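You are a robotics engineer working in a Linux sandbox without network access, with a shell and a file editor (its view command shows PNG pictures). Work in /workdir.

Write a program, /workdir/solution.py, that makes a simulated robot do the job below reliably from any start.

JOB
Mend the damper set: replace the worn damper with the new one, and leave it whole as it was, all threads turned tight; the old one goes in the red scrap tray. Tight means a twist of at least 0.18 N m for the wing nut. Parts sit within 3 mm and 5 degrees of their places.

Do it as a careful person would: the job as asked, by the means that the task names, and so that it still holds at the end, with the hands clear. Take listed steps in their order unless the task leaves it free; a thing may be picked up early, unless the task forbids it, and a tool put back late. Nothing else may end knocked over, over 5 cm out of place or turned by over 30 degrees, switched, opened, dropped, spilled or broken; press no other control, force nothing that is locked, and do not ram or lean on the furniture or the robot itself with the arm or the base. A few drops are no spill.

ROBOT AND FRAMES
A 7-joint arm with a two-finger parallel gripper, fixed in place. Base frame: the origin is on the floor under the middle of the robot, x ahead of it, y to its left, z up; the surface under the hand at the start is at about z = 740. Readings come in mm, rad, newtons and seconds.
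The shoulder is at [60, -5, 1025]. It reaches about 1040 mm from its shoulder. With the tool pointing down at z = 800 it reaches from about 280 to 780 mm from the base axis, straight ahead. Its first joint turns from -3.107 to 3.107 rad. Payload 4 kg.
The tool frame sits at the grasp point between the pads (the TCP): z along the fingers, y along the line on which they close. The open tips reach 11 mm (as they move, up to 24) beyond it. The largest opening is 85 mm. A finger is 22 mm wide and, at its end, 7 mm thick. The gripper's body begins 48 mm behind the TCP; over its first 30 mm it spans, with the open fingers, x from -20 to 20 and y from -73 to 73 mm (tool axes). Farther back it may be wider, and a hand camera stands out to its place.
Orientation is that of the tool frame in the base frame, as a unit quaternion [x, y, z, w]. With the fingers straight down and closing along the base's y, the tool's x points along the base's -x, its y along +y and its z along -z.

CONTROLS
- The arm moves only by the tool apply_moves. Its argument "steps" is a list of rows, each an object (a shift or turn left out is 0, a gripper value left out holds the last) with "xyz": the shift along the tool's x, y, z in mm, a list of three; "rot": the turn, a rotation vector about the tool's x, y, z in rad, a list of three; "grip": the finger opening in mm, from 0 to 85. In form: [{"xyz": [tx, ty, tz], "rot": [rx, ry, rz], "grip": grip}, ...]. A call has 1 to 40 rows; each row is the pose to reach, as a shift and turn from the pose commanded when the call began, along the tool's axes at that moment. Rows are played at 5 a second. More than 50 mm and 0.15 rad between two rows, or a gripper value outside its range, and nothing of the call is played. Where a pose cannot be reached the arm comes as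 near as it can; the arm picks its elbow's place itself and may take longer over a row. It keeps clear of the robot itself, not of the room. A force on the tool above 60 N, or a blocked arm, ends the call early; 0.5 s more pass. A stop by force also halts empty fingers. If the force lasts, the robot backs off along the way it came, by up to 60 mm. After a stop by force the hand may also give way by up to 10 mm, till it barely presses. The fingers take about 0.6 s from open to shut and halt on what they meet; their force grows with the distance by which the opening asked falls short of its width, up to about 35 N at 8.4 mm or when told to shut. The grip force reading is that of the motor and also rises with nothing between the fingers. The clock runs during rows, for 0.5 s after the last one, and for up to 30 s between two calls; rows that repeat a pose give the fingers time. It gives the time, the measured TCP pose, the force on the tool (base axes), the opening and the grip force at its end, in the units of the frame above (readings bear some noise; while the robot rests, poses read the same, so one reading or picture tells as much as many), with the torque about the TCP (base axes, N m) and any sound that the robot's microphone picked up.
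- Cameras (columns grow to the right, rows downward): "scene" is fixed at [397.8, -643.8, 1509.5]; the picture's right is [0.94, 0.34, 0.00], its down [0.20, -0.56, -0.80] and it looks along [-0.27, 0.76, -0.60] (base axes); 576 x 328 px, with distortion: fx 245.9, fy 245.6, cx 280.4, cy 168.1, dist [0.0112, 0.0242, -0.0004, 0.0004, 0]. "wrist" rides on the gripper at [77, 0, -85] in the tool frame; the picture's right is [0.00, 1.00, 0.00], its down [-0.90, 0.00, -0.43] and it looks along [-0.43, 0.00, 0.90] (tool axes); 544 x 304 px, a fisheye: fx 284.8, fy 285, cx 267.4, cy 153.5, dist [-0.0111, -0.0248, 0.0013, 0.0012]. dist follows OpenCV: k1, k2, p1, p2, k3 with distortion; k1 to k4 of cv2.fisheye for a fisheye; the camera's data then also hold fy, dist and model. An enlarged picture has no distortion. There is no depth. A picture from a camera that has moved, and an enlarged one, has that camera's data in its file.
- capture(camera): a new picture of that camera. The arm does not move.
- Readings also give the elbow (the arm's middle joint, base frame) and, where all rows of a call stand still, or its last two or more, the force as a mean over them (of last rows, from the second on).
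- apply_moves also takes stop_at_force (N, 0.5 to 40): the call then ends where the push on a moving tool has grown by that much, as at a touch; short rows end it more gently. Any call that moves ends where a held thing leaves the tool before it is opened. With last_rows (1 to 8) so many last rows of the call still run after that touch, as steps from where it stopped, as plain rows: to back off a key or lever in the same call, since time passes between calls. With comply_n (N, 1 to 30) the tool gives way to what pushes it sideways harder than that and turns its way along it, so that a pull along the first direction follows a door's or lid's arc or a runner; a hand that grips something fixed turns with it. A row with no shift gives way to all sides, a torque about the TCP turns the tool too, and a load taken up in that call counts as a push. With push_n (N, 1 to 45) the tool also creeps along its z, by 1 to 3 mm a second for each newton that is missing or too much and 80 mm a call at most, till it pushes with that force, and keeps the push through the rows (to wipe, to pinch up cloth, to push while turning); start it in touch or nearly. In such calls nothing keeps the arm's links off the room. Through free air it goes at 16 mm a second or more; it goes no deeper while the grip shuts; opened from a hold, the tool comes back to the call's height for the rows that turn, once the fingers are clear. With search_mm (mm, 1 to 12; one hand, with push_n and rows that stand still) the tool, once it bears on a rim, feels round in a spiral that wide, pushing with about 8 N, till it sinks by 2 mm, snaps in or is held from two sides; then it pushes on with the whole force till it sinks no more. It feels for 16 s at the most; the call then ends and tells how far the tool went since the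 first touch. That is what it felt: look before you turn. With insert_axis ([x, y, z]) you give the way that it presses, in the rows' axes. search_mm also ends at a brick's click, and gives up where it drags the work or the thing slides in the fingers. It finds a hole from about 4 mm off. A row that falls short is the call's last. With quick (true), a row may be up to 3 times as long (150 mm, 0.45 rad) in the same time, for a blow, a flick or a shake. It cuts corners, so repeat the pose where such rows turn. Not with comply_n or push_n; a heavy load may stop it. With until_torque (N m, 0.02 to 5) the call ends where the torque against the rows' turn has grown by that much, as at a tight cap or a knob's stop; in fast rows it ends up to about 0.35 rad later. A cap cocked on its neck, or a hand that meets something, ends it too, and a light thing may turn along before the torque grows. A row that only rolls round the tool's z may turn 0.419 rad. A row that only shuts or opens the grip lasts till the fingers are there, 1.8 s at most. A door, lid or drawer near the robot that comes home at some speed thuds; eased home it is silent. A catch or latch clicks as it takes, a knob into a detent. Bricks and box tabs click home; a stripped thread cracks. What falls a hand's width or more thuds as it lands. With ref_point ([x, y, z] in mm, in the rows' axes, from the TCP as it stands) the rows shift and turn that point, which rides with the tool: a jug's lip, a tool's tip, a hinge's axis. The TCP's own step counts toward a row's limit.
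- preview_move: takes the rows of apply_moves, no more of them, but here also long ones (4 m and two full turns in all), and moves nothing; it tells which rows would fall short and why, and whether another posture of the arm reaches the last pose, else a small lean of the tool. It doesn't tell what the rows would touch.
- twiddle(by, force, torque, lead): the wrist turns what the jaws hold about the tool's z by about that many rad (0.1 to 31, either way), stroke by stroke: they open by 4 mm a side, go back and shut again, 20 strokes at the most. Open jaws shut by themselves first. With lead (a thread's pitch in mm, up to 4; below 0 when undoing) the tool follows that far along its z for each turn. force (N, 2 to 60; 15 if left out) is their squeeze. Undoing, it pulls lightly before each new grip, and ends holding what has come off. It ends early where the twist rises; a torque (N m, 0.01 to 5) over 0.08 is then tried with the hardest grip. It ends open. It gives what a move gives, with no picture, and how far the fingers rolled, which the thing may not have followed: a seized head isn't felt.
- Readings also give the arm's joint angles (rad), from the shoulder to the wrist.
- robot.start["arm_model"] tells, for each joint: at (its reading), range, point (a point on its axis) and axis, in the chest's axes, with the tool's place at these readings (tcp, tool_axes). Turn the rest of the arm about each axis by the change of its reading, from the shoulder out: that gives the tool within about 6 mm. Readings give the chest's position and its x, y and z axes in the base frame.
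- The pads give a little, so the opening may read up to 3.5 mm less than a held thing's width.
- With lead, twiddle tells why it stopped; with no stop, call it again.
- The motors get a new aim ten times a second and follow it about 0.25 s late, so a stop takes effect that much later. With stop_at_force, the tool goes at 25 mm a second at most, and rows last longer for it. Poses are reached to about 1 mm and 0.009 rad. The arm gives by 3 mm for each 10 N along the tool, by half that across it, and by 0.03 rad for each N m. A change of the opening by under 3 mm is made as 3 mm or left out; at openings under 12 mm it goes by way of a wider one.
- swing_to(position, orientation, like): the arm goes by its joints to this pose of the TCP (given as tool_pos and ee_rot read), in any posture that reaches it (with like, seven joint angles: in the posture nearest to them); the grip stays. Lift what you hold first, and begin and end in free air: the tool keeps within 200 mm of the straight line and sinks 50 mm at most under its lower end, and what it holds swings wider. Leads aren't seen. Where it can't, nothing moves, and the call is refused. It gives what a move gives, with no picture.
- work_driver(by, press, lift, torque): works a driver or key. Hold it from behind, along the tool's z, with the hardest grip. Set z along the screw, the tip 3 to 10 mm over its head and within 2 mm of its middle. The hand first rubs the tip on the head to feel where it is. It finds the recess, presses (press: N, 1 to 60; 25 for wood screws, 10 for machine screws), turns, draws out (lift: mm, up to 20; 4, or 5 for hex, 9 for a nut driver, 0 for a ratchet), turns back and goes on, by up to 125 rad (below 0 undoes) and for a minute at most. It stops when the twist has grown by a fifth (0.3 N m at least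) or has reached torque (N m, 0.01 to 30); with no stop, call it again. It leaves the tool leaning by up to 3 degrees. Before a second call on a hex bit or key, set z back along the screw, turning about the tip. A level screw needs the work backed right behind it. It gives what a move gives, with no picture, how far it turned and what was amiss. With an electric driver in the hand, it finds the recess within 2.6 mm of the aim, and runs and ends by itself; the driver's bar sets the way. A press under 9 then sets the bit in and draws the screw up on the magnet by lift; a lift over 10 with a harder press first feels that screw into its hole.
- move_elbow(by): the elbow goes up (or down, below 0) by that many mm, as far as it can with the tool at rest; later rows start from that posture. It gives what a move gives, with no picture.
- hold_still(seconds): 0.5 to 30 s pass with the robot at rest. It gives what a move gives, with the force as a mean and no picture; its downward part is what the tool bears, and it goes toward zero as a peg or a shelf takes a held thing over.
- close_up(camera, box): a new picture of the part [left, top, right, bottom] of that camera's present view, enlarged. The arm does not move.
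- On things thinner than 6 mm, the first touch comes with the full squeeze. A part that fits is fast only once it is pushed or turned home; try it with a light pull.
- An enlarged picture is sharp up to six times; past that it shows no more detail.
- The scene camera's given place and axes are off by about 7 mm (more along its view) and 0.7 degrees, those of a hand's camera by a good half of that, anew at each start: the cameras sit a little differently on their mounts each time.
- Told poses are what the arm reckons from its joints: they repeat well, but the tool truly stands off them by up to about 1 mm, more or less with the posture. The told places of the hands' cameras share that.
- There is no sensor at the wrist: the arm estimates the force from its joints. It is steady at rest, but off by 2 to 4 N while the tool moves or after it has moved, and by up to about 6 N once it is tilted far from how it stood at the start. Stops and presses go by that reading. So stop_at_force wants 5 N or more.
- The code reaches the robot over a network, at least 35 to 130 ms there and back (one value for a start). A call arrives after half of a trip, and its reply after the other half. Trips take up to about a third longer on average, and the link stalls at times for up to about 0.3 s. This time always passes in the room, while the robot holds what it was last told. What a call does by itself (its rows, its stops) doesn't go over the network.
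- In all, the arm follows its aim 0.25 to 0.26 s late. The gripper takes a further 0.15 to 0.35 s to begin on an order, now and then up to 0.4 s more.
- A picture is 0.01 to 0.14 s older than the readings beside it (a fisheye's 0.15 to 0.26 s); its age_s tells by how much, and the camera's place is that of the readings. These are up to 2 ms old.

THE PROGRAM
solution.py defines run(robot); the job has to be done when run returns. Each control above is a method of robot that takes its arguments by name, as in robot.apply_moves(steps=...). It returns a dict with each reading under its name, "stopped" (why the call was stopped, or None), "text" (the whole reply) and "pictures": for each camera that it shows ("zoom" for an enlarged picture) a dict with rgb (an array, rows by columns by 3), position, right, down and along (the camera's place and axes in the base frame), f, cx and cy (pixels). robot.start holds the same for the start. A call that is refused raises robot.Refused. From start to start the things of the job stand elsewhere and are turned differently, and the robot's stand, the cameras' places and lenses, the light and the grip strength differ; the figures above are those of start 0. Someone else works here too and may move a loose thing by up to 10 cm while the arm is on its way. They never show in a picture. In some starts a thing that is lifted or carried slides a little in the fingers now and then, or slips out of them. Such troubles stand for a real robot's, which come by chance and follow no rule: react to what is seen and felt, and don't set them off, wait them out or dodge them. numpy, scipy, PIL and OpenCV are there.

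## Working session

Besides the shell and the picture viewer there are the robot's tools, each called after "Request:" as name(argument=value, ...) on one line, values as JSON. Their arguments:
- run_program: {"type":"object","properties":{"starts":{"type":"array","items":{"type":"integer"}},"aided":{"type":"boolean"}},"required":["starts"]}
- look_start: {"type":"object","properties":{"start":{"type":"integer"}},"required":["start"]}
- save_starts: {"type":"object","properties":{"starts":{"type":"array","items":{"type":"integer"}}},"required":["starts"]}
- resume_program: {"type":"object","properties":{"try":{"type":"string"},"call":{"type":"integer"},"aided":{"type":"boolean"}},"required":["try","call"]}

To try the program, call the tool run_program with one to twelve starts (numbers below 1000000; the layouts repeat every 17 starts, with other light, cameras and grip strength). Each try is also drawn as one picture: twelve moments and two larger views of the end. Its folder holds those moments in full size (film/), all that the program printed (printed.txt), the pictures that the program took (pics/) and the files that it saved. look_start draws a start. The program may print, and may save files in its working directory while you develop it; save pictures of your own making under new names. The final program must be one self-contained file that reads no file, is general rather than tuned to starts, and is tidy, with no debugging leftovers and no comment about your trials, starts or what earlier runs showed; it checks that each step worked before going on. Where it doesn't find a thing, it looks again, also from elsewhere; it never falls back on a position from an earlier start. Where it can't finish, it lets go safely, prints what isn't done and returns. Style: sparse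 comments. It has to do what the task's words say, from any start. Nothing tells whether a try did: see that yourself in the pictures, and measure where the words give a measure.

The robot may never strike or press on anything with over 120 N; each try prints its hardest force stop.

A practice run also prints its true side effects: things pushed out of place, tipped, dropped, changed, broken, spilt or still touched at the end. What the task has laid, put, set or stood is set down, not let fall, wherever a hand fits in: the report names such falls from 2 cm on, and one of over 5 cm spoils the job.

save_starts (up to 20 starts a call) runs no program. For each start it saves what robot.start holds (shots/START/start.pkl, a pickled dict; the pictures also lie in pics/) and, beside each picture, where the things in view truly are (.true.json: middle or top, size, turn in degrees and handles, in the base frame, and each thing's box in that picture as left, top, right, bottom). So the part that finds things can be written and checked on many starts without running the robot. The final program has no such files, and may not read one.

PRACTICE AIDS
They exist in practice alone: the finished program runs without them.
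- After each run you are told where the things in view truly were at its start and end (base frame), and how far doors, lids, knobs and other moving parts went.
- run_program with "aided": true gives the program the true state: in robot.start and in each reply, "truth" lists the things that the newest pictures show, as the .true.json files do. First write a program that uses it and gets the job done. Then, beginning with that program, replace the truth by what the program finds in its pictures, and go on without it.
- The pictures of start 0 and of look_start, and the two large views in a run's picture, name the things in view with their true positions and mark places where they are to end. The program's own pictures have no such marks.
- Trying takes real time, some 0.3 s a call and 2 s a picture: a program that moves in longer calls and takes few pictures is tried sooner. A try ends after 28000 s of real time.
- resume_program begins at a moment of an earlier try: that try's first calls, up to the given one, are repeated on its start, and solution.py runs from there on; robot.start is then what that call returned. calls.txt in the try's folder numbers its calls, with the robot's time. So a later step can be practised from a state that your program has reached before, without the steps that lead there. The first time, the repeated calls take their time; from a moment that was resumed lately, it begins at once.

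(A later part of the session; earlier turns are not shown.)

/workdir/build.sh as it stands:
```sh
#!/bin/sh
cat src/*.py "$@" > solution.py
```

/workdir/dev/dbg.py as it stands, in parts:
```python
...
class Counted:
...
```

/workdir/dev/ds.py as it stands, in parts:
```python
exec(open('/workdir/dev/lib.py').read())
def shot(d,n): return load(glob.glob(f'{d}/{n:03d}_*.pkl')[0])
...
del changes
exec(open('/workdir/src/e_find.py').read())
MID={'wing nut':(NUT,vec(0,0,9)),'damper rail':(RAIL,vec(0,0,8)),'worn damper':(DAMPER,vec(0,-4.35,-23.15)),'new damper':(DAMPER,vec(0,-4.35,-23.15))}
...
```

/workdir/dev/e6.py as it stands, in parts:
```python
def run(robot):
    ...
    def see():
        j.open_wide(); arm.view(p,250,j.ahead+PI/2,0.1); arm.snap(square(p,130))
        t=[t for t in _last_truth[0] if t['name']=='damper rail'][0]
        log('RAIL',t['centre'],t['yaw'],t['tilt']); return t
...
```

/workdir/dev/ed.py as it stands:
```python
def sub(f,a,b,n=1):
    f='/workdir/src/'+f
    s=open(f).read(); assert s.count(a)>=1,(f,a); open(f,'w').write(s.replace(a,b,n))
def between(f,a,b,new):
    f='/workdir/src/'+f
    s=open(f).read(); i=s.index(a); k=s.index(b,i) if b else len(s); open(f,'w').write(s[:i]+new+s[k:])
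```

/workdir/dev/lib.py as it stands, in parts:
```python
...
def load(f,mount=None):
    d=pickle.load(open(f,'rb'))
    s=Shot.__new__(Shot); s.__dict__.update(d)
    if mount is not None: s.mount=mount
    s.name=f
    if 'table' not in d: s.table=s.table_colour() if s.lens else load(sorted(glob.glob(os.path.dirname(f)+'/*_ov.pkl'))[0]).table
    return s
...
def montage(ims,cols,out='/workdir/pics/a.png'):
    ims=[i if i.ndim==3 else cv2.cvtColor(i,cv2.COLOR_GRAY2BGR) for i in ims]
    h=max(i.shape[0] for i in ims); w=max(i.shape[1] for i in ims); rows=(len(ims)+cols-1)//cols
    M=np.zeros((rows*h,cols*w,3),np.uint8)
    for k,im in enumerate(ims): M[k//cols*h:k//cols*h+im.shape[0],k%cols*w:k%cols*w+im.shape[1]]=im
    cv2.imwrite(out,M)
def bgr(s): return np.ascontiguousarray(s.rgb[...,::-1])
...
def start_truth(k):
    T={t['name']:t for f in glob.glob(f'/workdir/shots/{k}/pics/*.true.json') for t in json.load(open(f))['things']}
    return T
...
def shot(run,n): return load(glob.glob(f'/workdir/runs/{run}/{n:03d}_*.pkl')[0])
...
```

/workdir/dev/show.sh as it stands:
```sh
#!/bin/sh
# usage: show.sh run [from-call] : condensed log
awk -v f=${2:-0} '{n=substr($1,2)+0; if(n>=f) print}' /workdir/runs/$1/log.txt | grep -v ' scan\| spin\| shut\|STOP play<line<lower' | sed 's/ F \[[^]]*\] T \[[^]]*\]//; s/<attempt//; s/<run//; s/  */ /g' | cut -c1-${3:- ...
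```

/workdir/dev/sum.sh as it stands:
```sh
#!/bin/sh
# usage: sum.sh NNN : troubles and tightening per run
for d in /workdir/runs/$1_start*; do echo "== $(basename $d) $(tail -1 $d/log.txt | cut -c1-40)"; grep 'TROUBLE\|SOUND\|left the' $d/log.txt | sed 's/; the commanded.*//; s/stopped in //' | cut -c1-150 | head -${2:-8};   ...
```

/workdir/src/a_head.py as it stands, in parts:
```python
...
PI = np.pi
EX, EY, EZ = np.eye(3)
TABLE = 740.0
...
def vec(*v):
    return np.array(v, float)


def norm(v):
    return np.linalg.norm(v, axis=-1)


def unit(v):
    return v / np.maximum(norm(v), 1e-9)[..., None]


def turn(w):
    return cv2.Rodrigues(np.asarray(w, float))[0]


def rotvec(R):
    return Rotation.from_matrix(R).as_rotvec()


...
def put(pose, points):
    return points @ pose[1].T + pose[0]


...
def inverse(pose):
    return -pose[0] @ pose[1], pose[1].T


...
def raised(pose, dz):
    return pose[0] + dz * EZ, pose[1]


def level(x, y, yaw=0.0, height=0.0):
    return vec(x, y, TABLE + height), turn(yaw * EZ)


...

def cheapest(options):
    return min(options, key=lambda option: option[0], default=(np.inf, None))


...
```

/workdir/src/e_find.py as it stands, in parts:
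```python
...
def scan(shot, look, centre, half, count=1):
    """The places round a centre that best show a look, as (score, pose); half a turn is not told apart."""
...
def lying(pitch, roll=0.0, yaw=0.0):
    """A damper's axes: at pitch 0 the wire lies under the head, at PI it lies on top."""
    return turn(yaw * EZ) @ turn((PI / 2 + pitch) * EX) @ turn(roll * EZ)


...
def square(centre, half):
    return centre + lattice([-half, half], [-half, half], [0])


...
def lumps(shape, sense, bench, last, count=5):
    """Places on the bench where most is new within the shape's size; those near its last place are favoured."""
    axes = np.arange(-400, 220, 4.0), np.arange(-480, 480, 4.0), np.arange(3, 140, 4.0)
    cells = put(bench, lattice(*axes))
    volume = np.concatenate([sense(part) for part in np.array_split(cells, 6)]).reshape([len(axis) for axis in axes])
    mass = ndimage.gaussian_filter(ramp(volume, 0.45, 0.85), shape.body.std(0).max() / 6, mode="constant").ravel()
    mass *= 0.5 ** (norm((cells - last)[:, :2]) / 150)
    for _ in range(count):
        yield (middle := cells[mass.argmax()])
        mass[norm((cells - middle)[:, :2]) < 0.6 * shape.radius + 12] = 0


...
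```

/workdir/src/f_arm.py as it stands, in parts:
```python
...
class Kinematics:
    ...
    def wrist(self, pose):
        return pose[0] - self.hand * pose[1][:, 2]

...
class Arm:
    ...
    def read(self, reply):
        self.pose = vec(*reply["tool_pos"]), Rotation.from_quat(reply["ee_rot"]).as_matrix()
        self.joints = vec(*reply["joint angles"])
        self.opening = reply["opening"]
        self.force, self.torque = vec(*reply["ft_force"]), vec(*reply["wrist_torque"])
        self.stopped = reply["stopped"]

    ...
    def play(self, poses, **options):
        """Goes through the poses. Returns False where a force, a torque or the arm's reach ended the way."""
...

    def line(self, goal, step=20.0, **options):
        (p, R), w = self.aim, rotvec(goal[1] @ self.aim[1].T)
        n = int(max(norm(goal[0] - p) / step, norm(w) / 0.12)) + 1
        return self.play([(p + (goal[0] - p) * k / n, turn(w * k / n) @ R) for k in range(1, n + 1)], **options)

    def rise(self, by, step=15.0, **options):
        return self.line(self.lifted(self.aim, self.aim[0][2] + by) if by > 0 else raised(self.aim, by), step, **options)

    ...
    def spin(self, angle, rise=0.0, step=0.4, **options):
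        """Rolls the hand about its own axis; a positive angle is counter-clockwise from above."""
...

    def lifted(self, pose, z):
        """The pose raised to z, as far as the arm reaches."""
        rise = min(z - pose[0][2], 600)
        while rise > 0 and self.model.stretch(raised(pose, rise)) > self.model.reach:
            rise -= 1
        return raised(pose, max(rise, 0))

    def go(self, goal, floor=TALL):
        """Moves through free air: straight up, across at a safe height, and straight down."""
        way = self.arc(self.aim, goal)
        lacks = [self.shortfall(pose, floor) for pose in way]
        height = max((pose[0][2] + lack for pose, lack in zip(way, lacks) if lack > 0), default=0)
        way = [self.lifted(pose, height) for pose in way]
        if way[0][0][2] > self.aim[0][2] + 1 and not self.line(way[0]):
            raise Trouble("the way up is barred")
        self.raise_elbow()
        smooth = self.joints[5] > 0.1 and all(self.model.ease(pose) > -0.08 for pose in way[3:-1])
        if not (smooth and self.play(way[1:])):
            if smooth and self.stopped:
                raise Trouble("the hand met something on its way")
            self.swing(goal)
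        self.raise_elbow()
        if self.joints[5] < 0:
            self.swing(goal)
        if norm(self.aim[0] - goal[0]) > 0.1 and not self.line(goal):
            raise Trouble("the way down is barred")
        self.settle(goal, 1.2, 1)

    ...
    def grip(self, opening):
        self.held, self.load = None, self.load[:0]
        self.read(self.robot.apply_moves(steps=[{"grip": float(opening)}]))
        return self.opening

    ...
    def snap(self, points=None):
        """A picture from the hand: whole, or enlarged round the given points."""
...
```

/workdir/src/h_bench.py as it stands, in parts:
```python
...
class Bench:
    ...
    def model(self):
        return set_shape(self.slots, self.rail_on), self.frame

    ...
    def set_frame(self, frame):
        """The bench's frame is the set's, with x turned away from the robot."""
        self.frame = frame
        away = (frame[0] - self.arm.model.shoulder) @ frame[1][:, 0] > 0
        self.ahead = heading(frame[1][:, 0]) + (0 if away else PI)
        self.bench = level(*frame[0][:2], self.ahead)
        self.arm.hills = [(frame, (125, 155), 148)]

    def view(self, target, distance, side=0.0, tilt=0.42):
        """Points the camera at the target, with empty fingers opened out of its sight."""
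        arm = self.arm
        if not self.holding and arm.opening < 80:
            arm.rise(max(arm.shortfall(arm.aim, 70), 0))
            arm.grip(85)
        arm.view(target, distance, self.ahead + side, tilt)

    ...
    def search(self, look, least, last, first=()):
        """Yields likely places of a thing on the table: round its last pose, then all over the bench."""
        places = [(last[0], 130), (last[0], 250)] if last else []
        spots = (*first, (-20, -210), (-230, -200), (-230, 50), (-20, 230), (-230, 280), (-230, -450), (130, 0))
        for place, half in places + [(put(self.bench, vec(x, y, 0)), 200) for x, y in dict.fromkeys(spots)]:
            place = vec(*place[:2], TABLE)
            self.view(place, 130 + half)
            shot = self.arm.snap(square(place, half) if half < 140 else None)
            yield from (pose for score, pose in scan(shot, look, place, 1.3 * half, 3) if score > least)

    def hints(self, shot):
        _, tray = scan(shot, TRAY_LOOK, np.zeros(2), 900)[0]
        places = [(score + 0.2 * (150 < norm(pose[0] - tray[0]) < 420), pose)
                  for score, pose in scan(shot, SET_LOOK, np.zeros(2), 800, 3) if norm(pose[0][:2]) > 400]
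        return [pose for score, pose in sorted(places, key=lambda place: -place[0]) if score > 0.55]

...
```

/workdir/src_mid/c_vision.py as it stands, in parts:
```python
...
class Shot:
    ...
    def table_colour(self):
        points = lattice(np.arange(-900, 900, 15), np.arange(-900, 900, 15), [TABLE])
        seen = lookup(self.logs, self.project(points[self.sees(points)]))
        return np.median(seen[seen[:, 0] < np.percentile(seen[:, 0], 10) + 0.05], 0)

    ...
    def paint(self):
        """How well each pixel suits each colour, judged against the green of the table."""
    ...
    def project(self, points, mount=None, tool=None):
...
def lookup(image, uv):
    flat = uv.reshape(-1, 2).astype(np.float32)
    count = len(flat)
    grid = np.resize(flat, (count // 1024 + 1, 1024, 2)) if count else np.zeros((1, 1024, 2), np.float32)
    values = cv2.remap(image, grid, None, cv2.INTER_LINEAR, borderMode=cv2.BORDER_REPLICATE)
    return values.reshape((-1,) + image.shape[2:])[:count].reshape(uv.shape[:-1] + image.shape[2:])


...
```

```bash
cd /workdir && dev/show.sh 031_start23 45 230 | head -50; dev/sum.sh 031 12; grep -h colour runs/031_*/log.txt | awk '{printf "%s:%s ",$4,$5}'
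```

```text
[51 74s] SAVED prepare
[51 74s] STEP ready_damper []
[62 94s] fit best:spy_felts<find<lay_ready DAMPER [18, 19] 0.66 [ 66.9 -564.3 756.2] up[ 0. 1. -0.01] hd-155
[65 99s] found new damper [ 66.9 -564.3 756.2] up[ 0. 1. -0.01] hd-155
[65 99s] TRUE new damper [77.0, -585.0, 751.0] -65.0 91
[70 108s] spot new damper [ 400. -310. 740.] [-270. 90. 0.]
[71 110s] REFUSED apply_moves row 16 steps farther than a row can; nothing moved
[71 110s] TROUBLE attempt<run row 16 steps farther than a row can; nothing moved
[85 130s] fit best:spy_felts<find<lay_ready DAMPER [23, 24] 0.68 [ 67. -564.3 756.3] up[-0. 1. -0.01] hd-155
[88 136s] found new damper [ 67. -564.3 756.3] up[-0. 1. -0.01] hd-155
[88 136s] TRUE new damper [77.0, -585.0, 751.0] -65.0 91
[92 143s] spot new damper [ 400. -310. 740.] [-270. 90. 0.]
[99 155s] SWING go<reach_for<take p [ 70.4 -569.8 851.5] err [0.15 1.68 0.11] [-0.37 0.12 0.15] g 66.3 q [-1.43 1.32 0.23 0.3 -0.01 2.05 -2.73] 
[102 157s] fit reach_for<take<pick_up DAMPER [27] 0.85 [ 67.6 -564.8 756.5] up[-0.01 1. -0.01] hd-156 d [ 0.6 -0.5 0.2] [ 0.1 -0.3 -0.4]
[104 160s] lower reach_for<take<pick_up left 0.0 p [ 71.5 -571.9 769.3] err [0.72 0.08 0.47] [ 0.05 -0.07 0.05] g 66.0 q [-1.43 1.43 0.23 0.32 -0.03 1.93 -2.76] 
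[108 164s] hold take<pick_up<lay_ready new damper 54.1 tool z [-0.22 0.48 -0.85]
[111 166s] fit look_in_hand<lay<put_down DAMPER [28] 0.85 [ 0.4 0.1 15.3] up[ 0.01 -0.84 0.54] hd-89 d [-0.3 0.4 -0.2] [-0.4 0.1 0.9]
[111 166s] way new damper [ 392.9 -316.7 752.6] up[ 0. 0.76 -0.65] hd-45 tool z [ 0.11 0.09 -0.99]
[112 168s] REFUSED apply_moves row 1 steps farther than a row can; nothing moved
[112 168s] TROUBLE attempt<run row 1 steps farther than a row can; nothing moved
[112 168s] REFUSED apply_moves row 1 steps farther than a row can; nothing moved
[112 168s] TROUBLE attempt<run row 1 steps farther than a row can; nothing moved
[112 168s] REFUSED apply_moves row 1 steps farther than a row can; nothing moved
[112 168s] TROUBLE attempt<run row 1 steps farther than a row can; nothing moved
[112 168s] REFUSED apply_moves row 1 steps farther than a row can; nothing moved
[112 168s] TROUBLE attempt<run row 1 steps farther than a row can; nothing moved
[112 168s] REFUSED apply_moves row 1 steps farther than a row can; nothing moved
[112 168s] TROUBLE attempt<run row 1 steps farther than a row can; nothing moved
[112 168s] REFUSED apply_moves row 1 steps farther than a row can; nothing moved
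[112 168s] TROUBLE attempt<run row 1 steps farther than a row can; nothing moved
[112 168s] STEP <lambda> []
[112 168s] REFUSED apply_moves row 1 steps farther than a row can; nothing moved
[112 168s] TROUBLE attempt<withdraw<run row 1 steps farther than a row can; nothing moved
[112 168s] REFUSED apply_moves row 1 steps farther than a row can; nothing moved
[112 168s] TROUBLE attempt<withdraw<run row 1 steps farther than a row can; nothing moved
[115 188s] lower withdraw<run left 28.9 p [ 71.3 -572.6 768.9] err [ 0. -0.1 0. ] [0.06 0.09 0.02] g 54.1 q [-1.43 1.43 0.24 0.31 -0.04 1.93 -2.75] 
[116 189s] let go new damper [ 67.9 -564.9 756.2] up[-0.01 1. -0.01] hd-156
== 031_start21 [860 1350s] STEP <lambda> []
0.62] -0.01 0.14] -0.12 0.02] -0.05 0.88] 0.0 damper [94.0, -630.0, 802.0] 180.0 0
== 031_start23 [116 189s] let go new damper [  67.9 -56
[71 110s] TROUBLE attempt<run<run row 16 steps farther than a row can; nothing moved
[112 168s] TROUBLE attempt<run<run row 1 steps farther than a row can; nothing moved
[112 168s] TROUBLE attempt<run<run row 1 steps farther than a row can; nothing moved
[112 168s] TROUBLE attempt<run<run row 1 steps farther than a row can; nothing moved
[112 168s] TROUBLE attempt<run<run row 1 steps farther than a row can; nothing moved
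[112 168s] TROUBLE attempt<run<run row 1 steps farther than a row can; nothing moved
[112 168s] TROUBLE attempt<run<run row 1 steps farther than a row can; nothing moved
[112 168s] TROUBLE attempt<withdraw<run<run row 1 steps farther than a row can; nothing moved
[112 168s] TROUBLE attempt<withdraw<run<run row 1 steps farther than a row can; nothing moved
== 031_start26 [819 1340s] STEP <lambda> []
0.48] -0.02 0.54] 0.01 damper [580.0, 95.0, 802.0] -90.0 1
== 031_start27 [1163 1877s] STEP <lambda> []
[183 310s] TROUBLE find<lay_ready<ready_damper<attempt the new damper is nowhere to be seen
[183 310s] TROUBLE attempt<run<run the new damper is nowhere to be seen
[553 935s] STOP play<go<lay row 1: the held thing left the tool
[553 935s] TROUBLE check_hold<play<go<lay a part slipped out of the fingers
[553 935s] TROUBLE attempt<run<run a part slipped out of the fingers
[1010 1610s] STOP play<line<go row 6: the held thing left the tool
[1010 1610s] TROUBLE check_hold<play<line<go a part slipped out of the fingers
[1010 1610s] TROUBLE attempt<run<run a part slipped out of the fingers
0.73] 0.17 0.79] 0.22 damper [680.0, 145.0, 802.0] -90.0 1
== 031_start31 [840 1360s] STEP <lambda> []
0.27] 0.06 0.02] -0.11 0.97] 0.07 0.93] 0.05 damper [583.0, -308.0, 802.0] -135.0 1
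== 031_start33 [842 1346s] STEP <lambda> []
0.39] -0.07 0.49] -0.02 damper [580.0, 295.0, 802.0] -90.0 1
gold:0.0 gold:0.0 red:0.03 gold:0.0 gold:0.01 gold:0.0 gold:0.0 red:0.02 gold:0.0 gold:0.01 gold:0.0 gold:0.0 red:0.01 gold:0.0 gold:0.02 gold:0.02 gold:0.0 red:0.02 gold:0.0 gold:0.02 gold:0.0 gold:0.0 red:0.01 gold:0.0 gold:0.01 
```

```bash
cd /workdir && cat > /tmp/e.py <<'EOF'
exec(open('/workdir/dev/ed.py').read())
between('f_arm.py','    def lifted','    def go(','''    def lifted(self, pose, z):
        """The pose raised to z, and drawn in as far as the arm's reach demands."""
        pose = raised(pose, max(z - pose[0][2], 0))
        way = self.model.wrist(pose) - self.model.shoulder
        room = np.sqrt(max(self.model.reach ** 2 - way[2] ** 2, 0))
        return pose[0] - unit(way * [1, 1, 0]) * max(norm(way[:2]) - room, 0), pose[1]

''')
between('f_arm.py','    def line(','    def rise','''    def line(self, goal, step=20.0, **options):
        return self.play(stepwise(self.aim, goal, step, 0.12), **options)

''')
sub('f_arm.py','''        if not (smooth and self.play(way[1:])):''','''        if not (smooth and self.play([pose for a, b in zip(way, way[1:]) for pose in stepwise(a, b, 45, 0.145)])):''')
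sub('a_head.py','def cheapest','''def stepwise(start, goal, step, angle):
    (p, R), w = start, rotvec(goal[1] @ start[1].T)
    n = int(max(norm(goal[0] - p) / step, norm(w) / angle)) + 1
    return [(p + (goal[0] - p) * k / n, turn(w * k / n) @ R) for k in range(1, n + 1)]


def cheapest''')
EOF
python /tmp/e.py; awk '{n=substr($1,2)+0; if(n>=45&&n<=260) print}' runs/031_start27/log.txt | grep -v 'lower\|shut' | cut -c1-200 | head -70
```

```text
[47 74s] go view<view<survey p [632.3 -30.3 960.2] err [-0.48 -0.12 -1.6 ] [ 0.06 -0.06  0.13] F [-0.5 -0.9  1.1] T [0.38 0.11 0.23] g 85.1 q [-0.21  0.45 -0.2   1.67  0.11  0.61 -0.02] 
[63 91s] SAVED prepare
[63 91s] STEP ready_damper []
[66 96s]   scan search<spy_felts<find 17 [(0.55, array([831., -59.])), (0.47, array([681., -60.])), (0.44, array([ 777., -278.]))]
[78 119s] SWING go<view<view p [805.4 -73.1 961.3] err [-0.55 -0.55 -0.07] [-0.13  0.06 -0.26] F [ 0.1  1.  -1.8] T [ 0.05 -0.06  0.17] g 85.1 q [-0.07  1.1   0.03  0.3   0.03  1.53 -1.49] 
[81 121s]   scan spy_felts<find<lay_ready 18 [(0.45, array([826., -66.]))]
[81 121s]   scan spy_felts<find<lay_ready 19 [(0.29, array([826., -57.]))]
[81 121s]   fit best:spy_felts<find<lay_ready DAMPER [18, 19] 0.12 [824.8 -60.8 746.6] up[-0.03  0.   -1.  ] hd106
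[85 127s]   scan search<spy_felts<find 20 [(0.37, array([ 631., -156.])), (0.33, array([ 595., -144.])), (0.31, array([ 595., -168.]))]
[89 132s]   scan search<spy_felts<find 21 [(0.06, array([596., 283.])), (0.05, array([634., 300.])), (0.03, array([640., 277.]))]
[93 136s]   scan search<spy_felts<find 22 [(0.31, array([854., 306.])), (0.3, array([866., 258.])), (0.27, array([831., 258.]))]
[97 141s]   scan search<spy_felts<find 23 [(0.19, array([633., 351.])), (0.14, array([626., 386.])), (0.14, array([615., 422.]))]
[102 151s]   scan search<spy_felts<find 24 [(0.27, array([ 273., -314.])), (0.27, array([ 627., -293.])), (0.26, array([ 581., -293.]))]
[106 158s]   scan search<spy_felts<find 25 [(0.36, array([826., -69.])), (0.26, array([839.,  42.])), (0.24, array([1016.,   26.]))]
[137 196s]   scan search<find_tray<locate 34 [(0.96, array([697., 423.])), (0.3, array([761., 451.])), (0.3, array([629., 403.]))]
[140 199s]   scan find_tray<locate<find 35 [(0.92, array([698., 424.]))]
[140 199s]   likely [672. 196. 807.] 0.15 [662.5 196.8 817.1] up[-0.76 -0.3   0.58] hd81
[140 199s]   likely [ 813. -172.  855.] 0.4 [ 822.1 -199.6  841.9] up[-0.42  0.9   0.11] hd-42
[152 233s]   fit best:any_fit<locate<find DAMPER [36, 37, 38] 0.13 [ 824.3 -210.8  836.7] up[-0.18 -0.93 -0.32] hd-107
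[152 233s]   fit best:any_fit<locate<find DAMPER [36, 37, 38] 0.15 [ 821.5 -226.1  832.1] up[-0.27 -0.93 -0.24] hd-104
[152 233s]   likely [684. 140. 815.] 0.14 [670.9 147.2 816.8] up[-0.47  0.52 -0.71] hd-52
[152 233s]   likely [ 837. -216.  831.] 0.41 [ 851.7 -253.7  810.4] up[ 0.47 -0.87  0.14] hd120
[161 266s]   fit best:any_fit<locate<find DAMPER [39, 40, 41] 0.15 [ 844.  -246.   816.3] up[-0.29 -0.84 -0.45] hd-101
[161 266s]   fit best:any_fit<locate<find DAMPER [39, 40, 41] 0.15 [ 844.9 -241.3  819.4] up[-0.29 -0.85 -0.45] hd-100
[161 266s]   likely [ 861. -260.  807.] 0.42 [ 875.3 -298.   785.6] up[-0.46  0.89  0.02] hd-42
[169 293s] SWING go<view<view p [ 846.1 -282.2  951.6] err [ 0.51 -0.67 -0.54] [-0.08 -0.   -0.1 ] F [-1.7 -0.3  1.6] T [ 0.48 -0.08  0.14] g 85.1 q [-0.35  1.19  0.04  0.23 -0.07  1.28  0.37] 
[179 307s] SWING go<view<view p [ 833.7 -269.9  934.1] err [-0.36 -0.61  0.66] [-0.13  0.07  0.13] F [-1.1  0.7  1.4] T [ 0.29 -0.1   0.08] g 85.1 q [-0.36  1.2  -0.07  0.23  0.02  1.33  1.93] 
[183 310s]   fit best:any_fit<locate<find DAMPER [42, 43, 44] 0.14 [ 859.4 -262.8  806.7] up[-0.29 -0.85 -0.43] hd-88
[183 310s]   fit best:any_fit<locate<find DAMPER [42, 43, 44] 0.15 [ 859.5 -268.3  806.2] up[-0.22 -0.87 -0.44] hd-88
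[183 310s]   likely [681. 160. 740.] 0.16 [671.3 184.  814.8] up[ 0.44 -0.54  0.72] hd131
[183 310s] LOCATED new damper None
[183 310s] TROUBLE find<lay_ready<ready_damper<attempt the new damper is nowhere to be seen
[183 310s] TROUBLE attempt<run<run the new damper is nowhere to be seen
[187 333s]   scan search<spy_felts<find 45 [(0.61, array([681., -62.])), (0.54, array([831., -60.])), (0.42, array([ 777., -279.]))]
[194 346s]   scan spy_felts<find<lay_ready 46 [(0.9, array([678., -68.]))]
[194 346s]   scan spy_felts<find<lay_ready 47 [(0.95, array([679., -62.]))]
[194 346s]   fit best:spy_felts<find<lay_ready DAMPER [46, 47] 0.72 [674.4 -74.4 757. ] up[ 0.    1.   -0.02] hd-17
[197 352s] found new damper [674.4 -74.4 757. ] up[ 0.    1.   -0.02] hd-17
[197 352s]   TRUE  new damper [681.0, -52.0, 751.0] 73.0 91
[200 358s] spot new damper [470. 249. 740.] [-210.   90.    0.]
[206 379s]   fit reach_for<take<pick_up DAMPER [50] 0.93 [675.  -74.4 757. ] up[-0.01  1.   -0.01] hd-17 d [0.6 0.  0. ] [-0.4  0.5  0.2]
[212 387s] hold take<pick_up<lay_ready new damper 29.7 tool z [-0.03 -0.12 -0.99]
[215 389s]   fit look_in_hand<lay<put_down DAMPER [51] 0.88 [-17.9   2.7  19.3] up[ 0.01 -0.99  0.12] hd-0 d [-0.3  0.2 -0.1] [-0.5 -0.2  0.2]
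[215 389s] way new damper [471.4 233.9 755.6] up[ 0.    0.76 -0.65] hd23 tool z [-0.2   0.52 -0.83]
[221 398s]   fit look_in_hand<lay<put_down DAMPER [52] 0.93 [-18.    2.7  19.2] up[ 0.02 -0.99  0.12] hd-0 d [-0.1  0.  -0.1] [-0.2 -0.3 -0.1]
[227 408s] let go new damper [471.8 234.4 753.6] up[ 0.    0.76 -0.65] hd23
[236 420s]   scan search<spy_felts<find 53 [(1.0, array([468., 241.])), (0.48, array([434., 229.])), (0.48, array([503., 250.]))]
[242 431s]   scan spy_felts<find<lay_ready 54 [(1.0, array([468., 244.]))]
[242 431s]   scan spy_felts<find<lay_ready 55 [(1.0, array([468., 238.]))]
[242 431s]   fit best:spy_felts<find<lay_ready DAMPER [54, 55] 0.76 [471.3 235.1 753.1] up[-0.    0.74 -0.67] hd22
[246 438s] found new damper [471.3 235.1 753.1] up[-0.    0.74 -0.67] hd22
[246 438s]   TRUE  new damper [463.0, 254.0, 764.0] 112.0 132
[252 447s]   fit reach_for<take<pick_up DAMPER [57] 0.8 [470.9 235.6 752.9] up[-0.    0.73 -0.69] hd22 d [-0.5  0.5 -0.2] [ 1.3  0.6 -0. ]
[258 454s] hold take<pick_up<lay_ready new damper 54.3 tool z [ 0.3  -0.77 -0.56]
```

```bash
cd /workdir && cat > /tmp/t.py <<'EOF'
exec(open('/workdir/dev/lib.py').read())
run='031_start27'
ims=[]
for n in (17,45,13,30):
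    s=shot(run,n); im=cv2.resize(bgr(s),None,fx=1.6,fy=1.6,interpolation=cv2.INTER_CUBIC); cv2.putText(im,str(n),(5,20),0,0.7,(0,255,255),2); ims.append(im)
for n in (17,45):
    s=shot(run,n); u=s.project(vec(680,-62,755)).astype(int); c=lambda a:cv2.resize(a[u[1]-30:u[1]+30,u[0]-27:u[0]+27],None,fx=8,fy=8,interpolation=cv2.INTER_NEAREST)
    ims.append(np.hstack([c(bgr(s)),cv2.cvtColor(c(np.uint8(255*s.paint['white'])),cv2.COLOR_GRAY2BGR)])); print(s.table,s.table_colour(),lookup(s.logs-s.table,s.project(put((vec(674.4,-74.4,757),turn(np.radians(-17)*EZ)@lying(0)),vec(17,3,-10)[None]))))
montage(ims,2)
EOF
python /tmp/t.py
```

```text
[-0.19 -0.17  4.69] [-0.19 -0.14  4.92] [[0.19 0.17 0.88]]
[-0.19 -0.17  4.69] [-0.19 -0.14  4.77] [[0.19 0.14 0.85]]
```

View /workdir/pics/a.png

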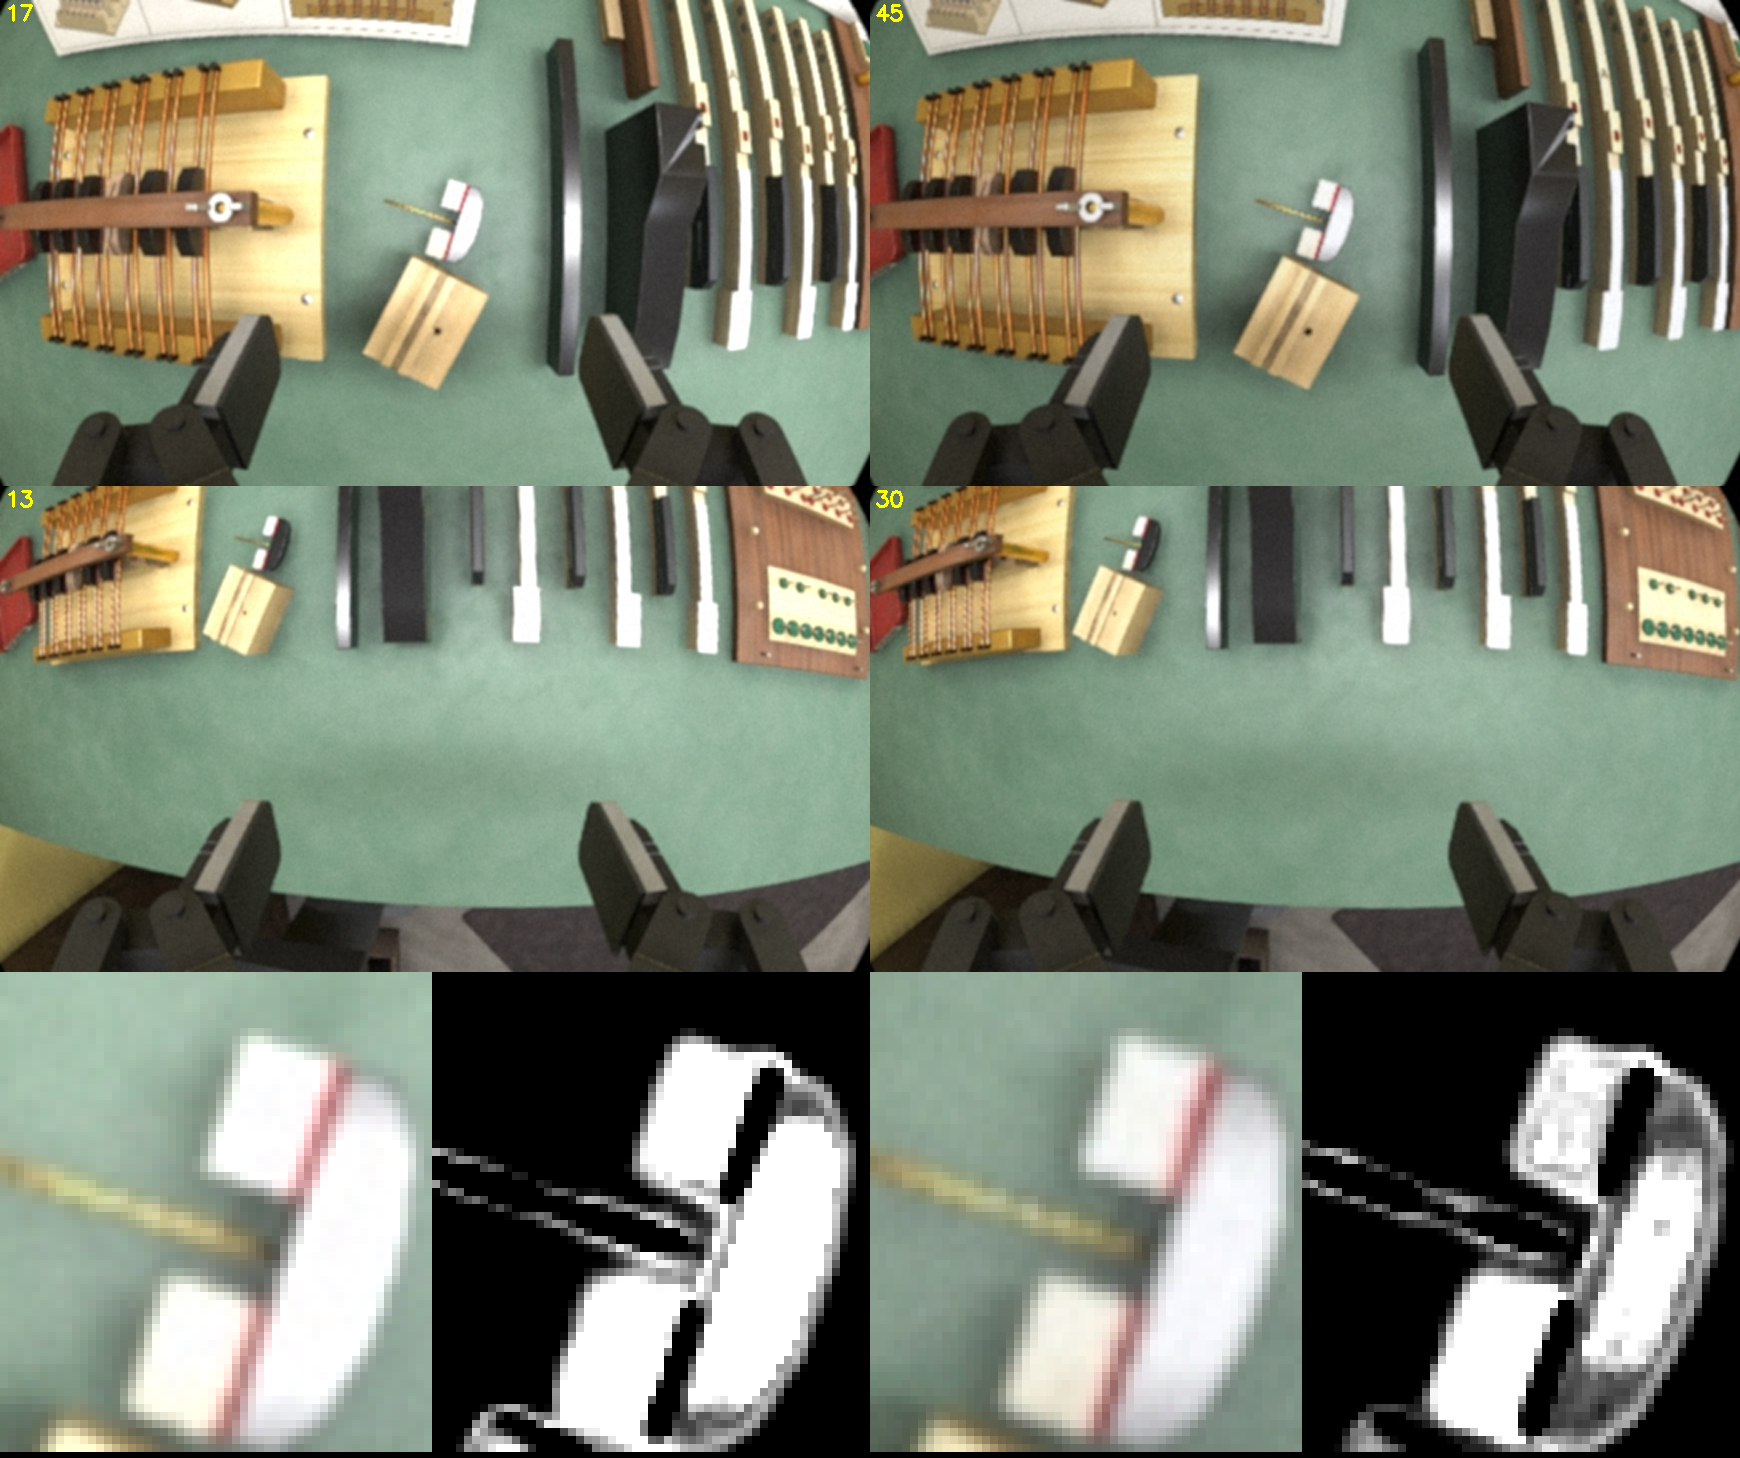

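```bash
cd /workdir && cat > /tmp/t.py <<'EOF'
exec(open('/workdir/dev/lib.py').read())
seen={}
for k in range(34):
    try: T=start_truth(k)
    except Exception: continue
    r=T.get('damper rail')
    if not r: continue
    c=vec(*r['centre']); a=np.radians(r['yaw'])+PI/2
    if np.cos(a)*(c[0]-60)+np.sin(a)*c[1]<0: a+=PI
    B=level(c[0],c[1],a)
    for n,t in T.items():
        p=t.get('centre') or t.get('top')
        if p: seen.setdefault(n,[]).append(np.r_[put(inverse(B),vec(*p)),t.get('size',[0,0,0])[:3] if len(t.get('size',[]))>=3 else [0,0,0]])
for n,v in seen.items():
    v=np.array(v); print(n,len(v),v.min(0)[:3].round(),v.max(0)[:3].round(),v.max(0)[3:].round())
EOF
python /tmp/t.py; ls shots/17/pics; head -c 600 shots/17/pics/*scene*.true.json
```

```text
damper 34 [  0. -74.  62.] [  0. -73.  62.] [22. 54. 69.]
new damper 34 [-115. -248.   10.] [  87. -147.   24.] [22. 54. 69.]
damper rail 34 [  0.   0. 108.] [  0.   0. 108.] [242.  18.  16.]
wing nut 34 [   0. -108.  125.] [   0. -107.  125.] [32. 14. 18.]
worn damper 34 [  0. -16.  62.] [  0. -15.  62.] [22. 54. 69.]
red scrap tray 34 [-130.  225.    4.] [ 38. 290.   4.] [0. 0. 0.]
damper stand 18 [ -93. -248.   26.] [  88. -194.   26.] [54. 70. 52.]
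key slip 14 [  10. -310.   17.] [  10. -309.   17.] [243.  13.  34.]
scrap tray 3 [-119.  241.   12.] [ -3. 290.  12.] [130. 150.  25.]
bass key block 12 [ -18. -367.   44.] [ -18. -367.   44.] [ 37. 178.  88.]
natural key 1 [  60. -471.   15.] [  60. -471.   15.] [ 23. 330.  30.]
sharp key 1 [  86. -428.   19.] [  86. -428.   19.] [ 12. 278.  38.]
leaflet 1 [246.  -5. 133.] [246.  -5. 133.] [420. 193. 265.]
name board 1 [ 185. -370.   30.] [ 185. -370.   30.] [182.   8.  44.]
000_scene.json
000_scene.png
000_scene.true.json
000_wrist.json
000_wrist.png
000_wrist.true.json
{"time_s": 0.0, "things": [{"name": "damper", "centre": [580.0, 281.0, 802.0], "size": [22.0, 54.0, 69.0], "yaw": -90.0, "tilt": 0, "foot_top_z": [767.0, 836.0], "box": [371, 246, 379, 263]}, {"name": "damper", "centre": [580.0, 252.0, 802.0], "size": [22.0, 54.0, 69.0], "yaw": -90.0, "tilt": 0, "foot_top_z": [767.0, 836.0], "box": [374, 249, 383, 268]}, {"name": "damper", "centre": [580.0, 223.0, 802.0], "size": [22.0, 54.0, 69.0], "yaw": -90.0, "tilt": 0, "foot_top_z": [767.0, 836.0], "box": [378, 254, 388, 261]}, {"name": "new damper", "centre": [650.0, 60.0, 750.0], "size": [22.0, 54.0, 69
```

```bash
cd /workdir && cat > /tmp/e.py <<'EOF'
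exec(open('/workdir/dev/ed.py').read())
sub('h_bench.py','''        self.arm.hills = [(frame, (125, 155), 148)]''','''        behind = put(self.bench, 500 * EX), self.bench[1]  # where the leaflet stands
        self.arm.hills = [(frame, (125, 155), 148), (behind, (300, 290), 290)]''')
between('h_bench.py','        for place, half in places + [','    def hints','''        for place, half in places + [(put(self.bench, vec(x, y, 0)), 200) for x, y in dict.fromkeys(spots)]:
            place = vec(*place[:2], TABLE)
            for tilt in (0.42, 0.8):  # glare may spoil one view
                self.view(place, 130 + half, 0, tilt)
                shot = self.arm.snap(square(place, half) if half < 140 else None)
                yield from (pose for score, pose in scan(shot, look, place, 1.3 * half, 3)
                            if score > least - 0.1 * (tilt > 0.5) and put(inverse(self.bench), pose[0])[0] < 145)

''')
sub('e_find.py','np.arange(-400, 220, 4.0)','np.arange(-400, 190, 4.0)')
EOF
python /tmp/e.py; ./build.sh dev/dbg.py; dev/show.sh 031_start27 540 170 | grep -v 'lower \|opened\|TRUE\|look_in_hand\|SAVED' | awk '{n=substr($1,2)+0; if(n<640||(n>1000&&n<1100)) print}'; grep -A2 'spin -0.16' runs/031_start21/log.txt | cut -c1-220
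```

```text
[542 924s] fit reach_for<take<rail_off RAIL [77] 0.79 [680.2 159.9 840.9] up[ 0. -0. 1.] hd0 d [ 0. 0. -0.] [-0.2 0. -0. ]
[548 930s] hold take<rail_off rail 18.0 tool z [-0.01 -0. -1. ]
[551 934s] way rail [ 500.9 -200.5 740. ] up[0. 0. 1.] hd0 tool z [-0.01 0. -1. ]
[553 935s] STOP play<go<lay stopped in row 1: the held thing left the tool; the commanded pose is now the measured one
[553 935s] TROUBLE check_hold<play<go<lay a part slipped out of the fingers
[553 935s] TROUBLE attempt<run a part slipped out of the fingers
[554 936s] let go rail [680.4 154. 888.7] up[ 0. -0. 1.] hd0
[563 948s] fit best:rail_seated<rail_off RAIL [79, 80] 0.41 [680.2 160.2 839.7] up[0. 0.02 1. ] hd0
[563 948s] rail seated False
[595 991s] likely [620. 176. 811.] 0.6 [608.2 149.9 812.6] up[-0.32 -0.02 0.95] hd177
[605 1021s] fit best:any_fit<locate<find RAIL [91, 92, 93] 0.73 [607.7 149.6 814.7] up[-0.05 -0. 1. ] hd177
[605 1021s] fit best:any_fit<locate<find RAIL [91, 92, 93] 0.76 [607. 149.6 814.8] up[0. 0. 1.] hd-3
[605 1021s] fit best:any_fit<locate<find RAIL [91, 92, 93] 0.76 [606.9 149.6 814.8] up[ 0.01 -0. 1. ] hd177
[605 1021s] LOCATED rail [607. 149.6 814.8] up[0. 0. 1.] hd-3
[605 1021s] found rail [607. 149.6 814.8] up[0. 0. 1.] hd-3
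[609 1035s] spot rail [ 501. -200. 740.] [-180. -360. 0.]
[615 1043s] fit reach_for<take<pick_up RAIL [95] 0.84 [606.9 149.8 814.7] up[ 0. -0. 1.] hd-3 d [-0.1 0.2 -0. ] [-0.1 -0. 0.1]
[621 1050s] hold take<pick_up<lay_ready rail 18.0 tool z [ 0. -0. -1.]
[624 1052s] way rail [ 500.9 -200.5 740. ] up[0. 0. 1.] hd0 tool z [-0. 0. -1.]
[635 1069s] let go rail [ 500.5 -200.2 741.2] up[-0. 0. 1.] hd0
[1002 1600s] fit reach_for<take<fetch NUT [141] 0.93 [350.4 368.9 740.5] up[-0. 0. 1.] hd124 d [ 0.1 -0.3 0.1] [-0.1 0.1 0.5]
[1008 1607s] hold take<fetch<nut_on wing nut 14.1 tool z [ 0. 0. -1.]
[1010 1610s] STOP play<line<go stopped in row 6: the held thing left the tool; the commanded pose is now the measured one
[1010 1610s] TROUBLE check_hold<play<line<go a part slipped out of the fingers
[1010 1610s] TROUBLE attempt<run a part slipped out of the fingers
[1011 1611s] let go wing nut [351. 368.5 881.3] up[ 0. -0. 1.] hd124
[1019 1624s] fit best:see_nut<nut_on NUT [142, 143] 0.22 [679. 267.8 863.1] up[-0. 0. 1.] hd121
[1053 1666s] likely [352. 371. 751.] 0.59 [355.9 372. 756.8] up[-0.63 -0.63 -0.45] hd101
[1063 1689s] fit best:any_fit<locate<find NUT [154, 155, 156] 0.8 [349.5 369.6 740.7] up[ 0.01 -0. 1. ] hd-90
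[1063 1689s] fit best:any_fit<locate<find NUT [154, 155, 156] 0.81 [349.5 369.6 740.7] up[ 0.01 -0. 1. ] hd-90
[1063 1689s] LOCATED wing nut [349.5 369.6 740.7] up[ 0.01 -0. 1. ] hd-90
[1063 1689s] found wing nut [349.5 369.6 740.7] up[ 0.01 -0. 1. ] hd-90
[1070 1709s] fit reach_for<take<fetch NUT [157] 0.87 [349.6 369.6 740.7] up[ 0.01 -0. 1. ] hd-90 d [0.1 0. 0. ] [ 0.1 -0. -0.2]
[1076 1716s] hold take<fetch<nut_on wing nut 14.1 tool z [-0.01 0. -1. ]
[1086 1730s] fit start_nut<nut_on STUD [158] 0.9 [679.8 268.3 862.8] up[ 0. -0. 1.] hd0 d [-0. 0.2 0. ] [-0. 0. -0.]
[1096 1744s] let go wing nut [680.4 267.8 861.6] up[0.01 0.01 1. ] hd-67
[729 1132s] spin -0.16 -0.16 p [   3.2 -630.2  881.2] err [-0.27  0.12 -0.78] [-0.41 -0.24  1.79] F [0.5 0.9 2.9] T [0.24 0.22 0.62] g 14.5 q [-1.62  0.9   0.11  0.97 -0.09  1.26  0.13] 
[730 1134s]   opened -0.01
[740 1149s]   fit best:see_nut<nut_on<attempt NUT [83, 84] 0.89 [   3.3 -630.5  855.8] up[0.   0.01 1.  ] hd116
--
[838 1320s] spin -0.16 -0.16 p [ 219.3 -629.9  880.6] err [-0.22 -0.06 -2.12] [-0.08 -0.35  0.61] F [-0.2  1.1  3. ] T [-0.03  0.26  0.14] g 13.2 q [-1.32  0.96  0.04  0.86 -0.04  1.32  0.29] 
[839 1321s]   opened -0.12
[840 1323s] shut p [ 219.3 -629.9  880.6] err [-0.22 -0.06 -2.12] [-0.08 -0.35  0.29] F [0.  0.5 2.6] T [-0.05  0.22  0.01] g 13.2 q [-1.31  0.96  0.04  0.86 -0.04  1.32  0.29] 
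--
[843 1326s] spin -0.16 -0.16 p [ 219.1 -629.6  880.5] err [-0.42  0.24 -2.19] [ 0.14 -0.72  0.59] F [ 1.  -1.6  4.6] T [0.38 0.25 0.02] g 12.8 q [-1.25  0.96  0.22  0.87 -0.2   1.33  0.03] 
[844 1327s]   opened -0.05
[845 1329s] shut p [ 219.1 -629.6  880.5] err [-0.42  0.24 -2.19] [ 0.14 -0.72  0.59] F [ 1.  -1.3  4.6] T [ 0.23  0.27 -0.06] g 12.8 q [-1.25  0.96  0.22  0.87 -0.2   1.33  0.02] 
--
[848 1332s] spin -0.16 -0.16 p [ 219.3 -629.9  880.6] err [-0.22 -0.06 -2.08] [-0.1  -0.56  1.22] F [-0.2 -0.6  2. ] T [-0.16  0.19  0.88] g 15.1 q [-1.21  0.96  0.32  0.87 -0.28  1.34 -0.16] 
[849 1333s]   opened 0.0
[860 1350s]   fit best:see_nut<nut_on<attempt NUT [89, 90] 0.91 [ 219.4 -629.9  856.2] up[-0.    0.01  1.  ] hd116
```

```bash
cd /workdir && cat > dev/e7.py <<'EOF'


def run(robot):
    r=Counted(robot)
    class R:
        def __getattr__(s,k): return start if k=='start' else getattr(r,k)
    start=dict(pickle.load(open('/workdir/shots/21/start.pkl','rb'))); start.update({k:v for k,v in robot.start.items() if k!='arm_model'}); start.setdefault('stopped',None)
    arm=Arm(R())
    for k in range(16):
        arm.spin(-0.08,step=0.08); print(round(float(arm.torque[2]),2),arm.opening,end=' | ')
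    arm.grip(44); print(arm.torque)
EOF
./build.sh dev/dbg.py dev/e7.py
```

```text
(no output)
```

Request:
resume_program(try="031_start21", call=848, aided=true)

```text
start 21: the program ran to its end; ended at 1350 s after 17 calls; force stops 0; side effects: none; picture: runs/032_start21/film.png
truly, at the start (base frame, mm): damper middle [181.0, -630.0, 802.0], turned -180.0 degrees; damper middle [152.0, -630.0, 802.0], turned -180.0 degrees; damper middle [123.0, -630.0, 802.0], turned -180.0 degrees; new damper middle [-68.0, -717.0, 750.0], turned -49.0 degrees; damper middle [65.0, -630.0, 802.0], turned -180.0 degrees; damper middle [36.0, -630.0, 802.0], turned -180.0 degrees; damper rail middle [110.0, -630.0, 848.0], turned -180.0 degrees; wing nut middle [218.0, -630.0, 865.0], turned -180.0 degrees; wing nut middle [2.0, -630.0, 865.0], turned -180.0 degrees; worn damper middle [94.0, -630.0, 802.0], turned -180.0 degrees; red scrap tray top [358.0, -651.0, 744.0], turned -26.0 degrees; damper stand middle [-132.0, -542.0, 766.0], turned 157.0 degrees
truly, at the end (base frame, mm): damper middle [181.0, -630.0, 802.0], turned -180.0 degrees; damper middle [152.0, -630.0, 802.0], turned -180.0 degrees; damper middle [123.0, -630.0, 802.0], turned -180.0 degrees; new damper middle [94.0, -630.0, 802.0], turned 180.0 degrees; damper middle [65.0, -630.0, 802.0], turned -180.0 degrees; damper middle [36.0, -630.0, 802.0], turned -180.0 degrees; damper rail middle [110.0, -631.0, 848.0], turned -180.0 degrees; wing nut middle [218.0, -630.0, 865.0], turned -84.0 degrees; worn damper middle [350.0, -654.0, 755.0], turned -127.0 degrees; red scrap tray top [357.0, -652.0, 744.0], turned -26.0 degrees; scrap tray middle [357.0, -652.0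, 752.0], turned 154.0 degrees; leaflet middle [51.0, -924.0, 873.0], turned -173.0 degrees; damper stand middle [-132.0, -542.0, 766.0], turned 157.0 degrees; key slip middle [-199.0, -640.0, 757.0], turned -90.0 degrees
0.97 17.2 | 1.05 18.5 | 1.18 19.1 | 1.13 19.9 | 1.1 20.4 | 1.13 21.6 | 0.66 22.1 | 0.66 23.1 | 0.67 23.9 | 0.63 24.8 | 0.54 25.2 | 0.52 26.0 | 0.43 26.5 | 0.33 26.9 | 0.28 22.5 | 0.14 22.5 | [ 0.26 -0.03  0.04]
```

```bash
cd /workdir && ./build.sh dev/dbg.py
```

```text
(no output)
```

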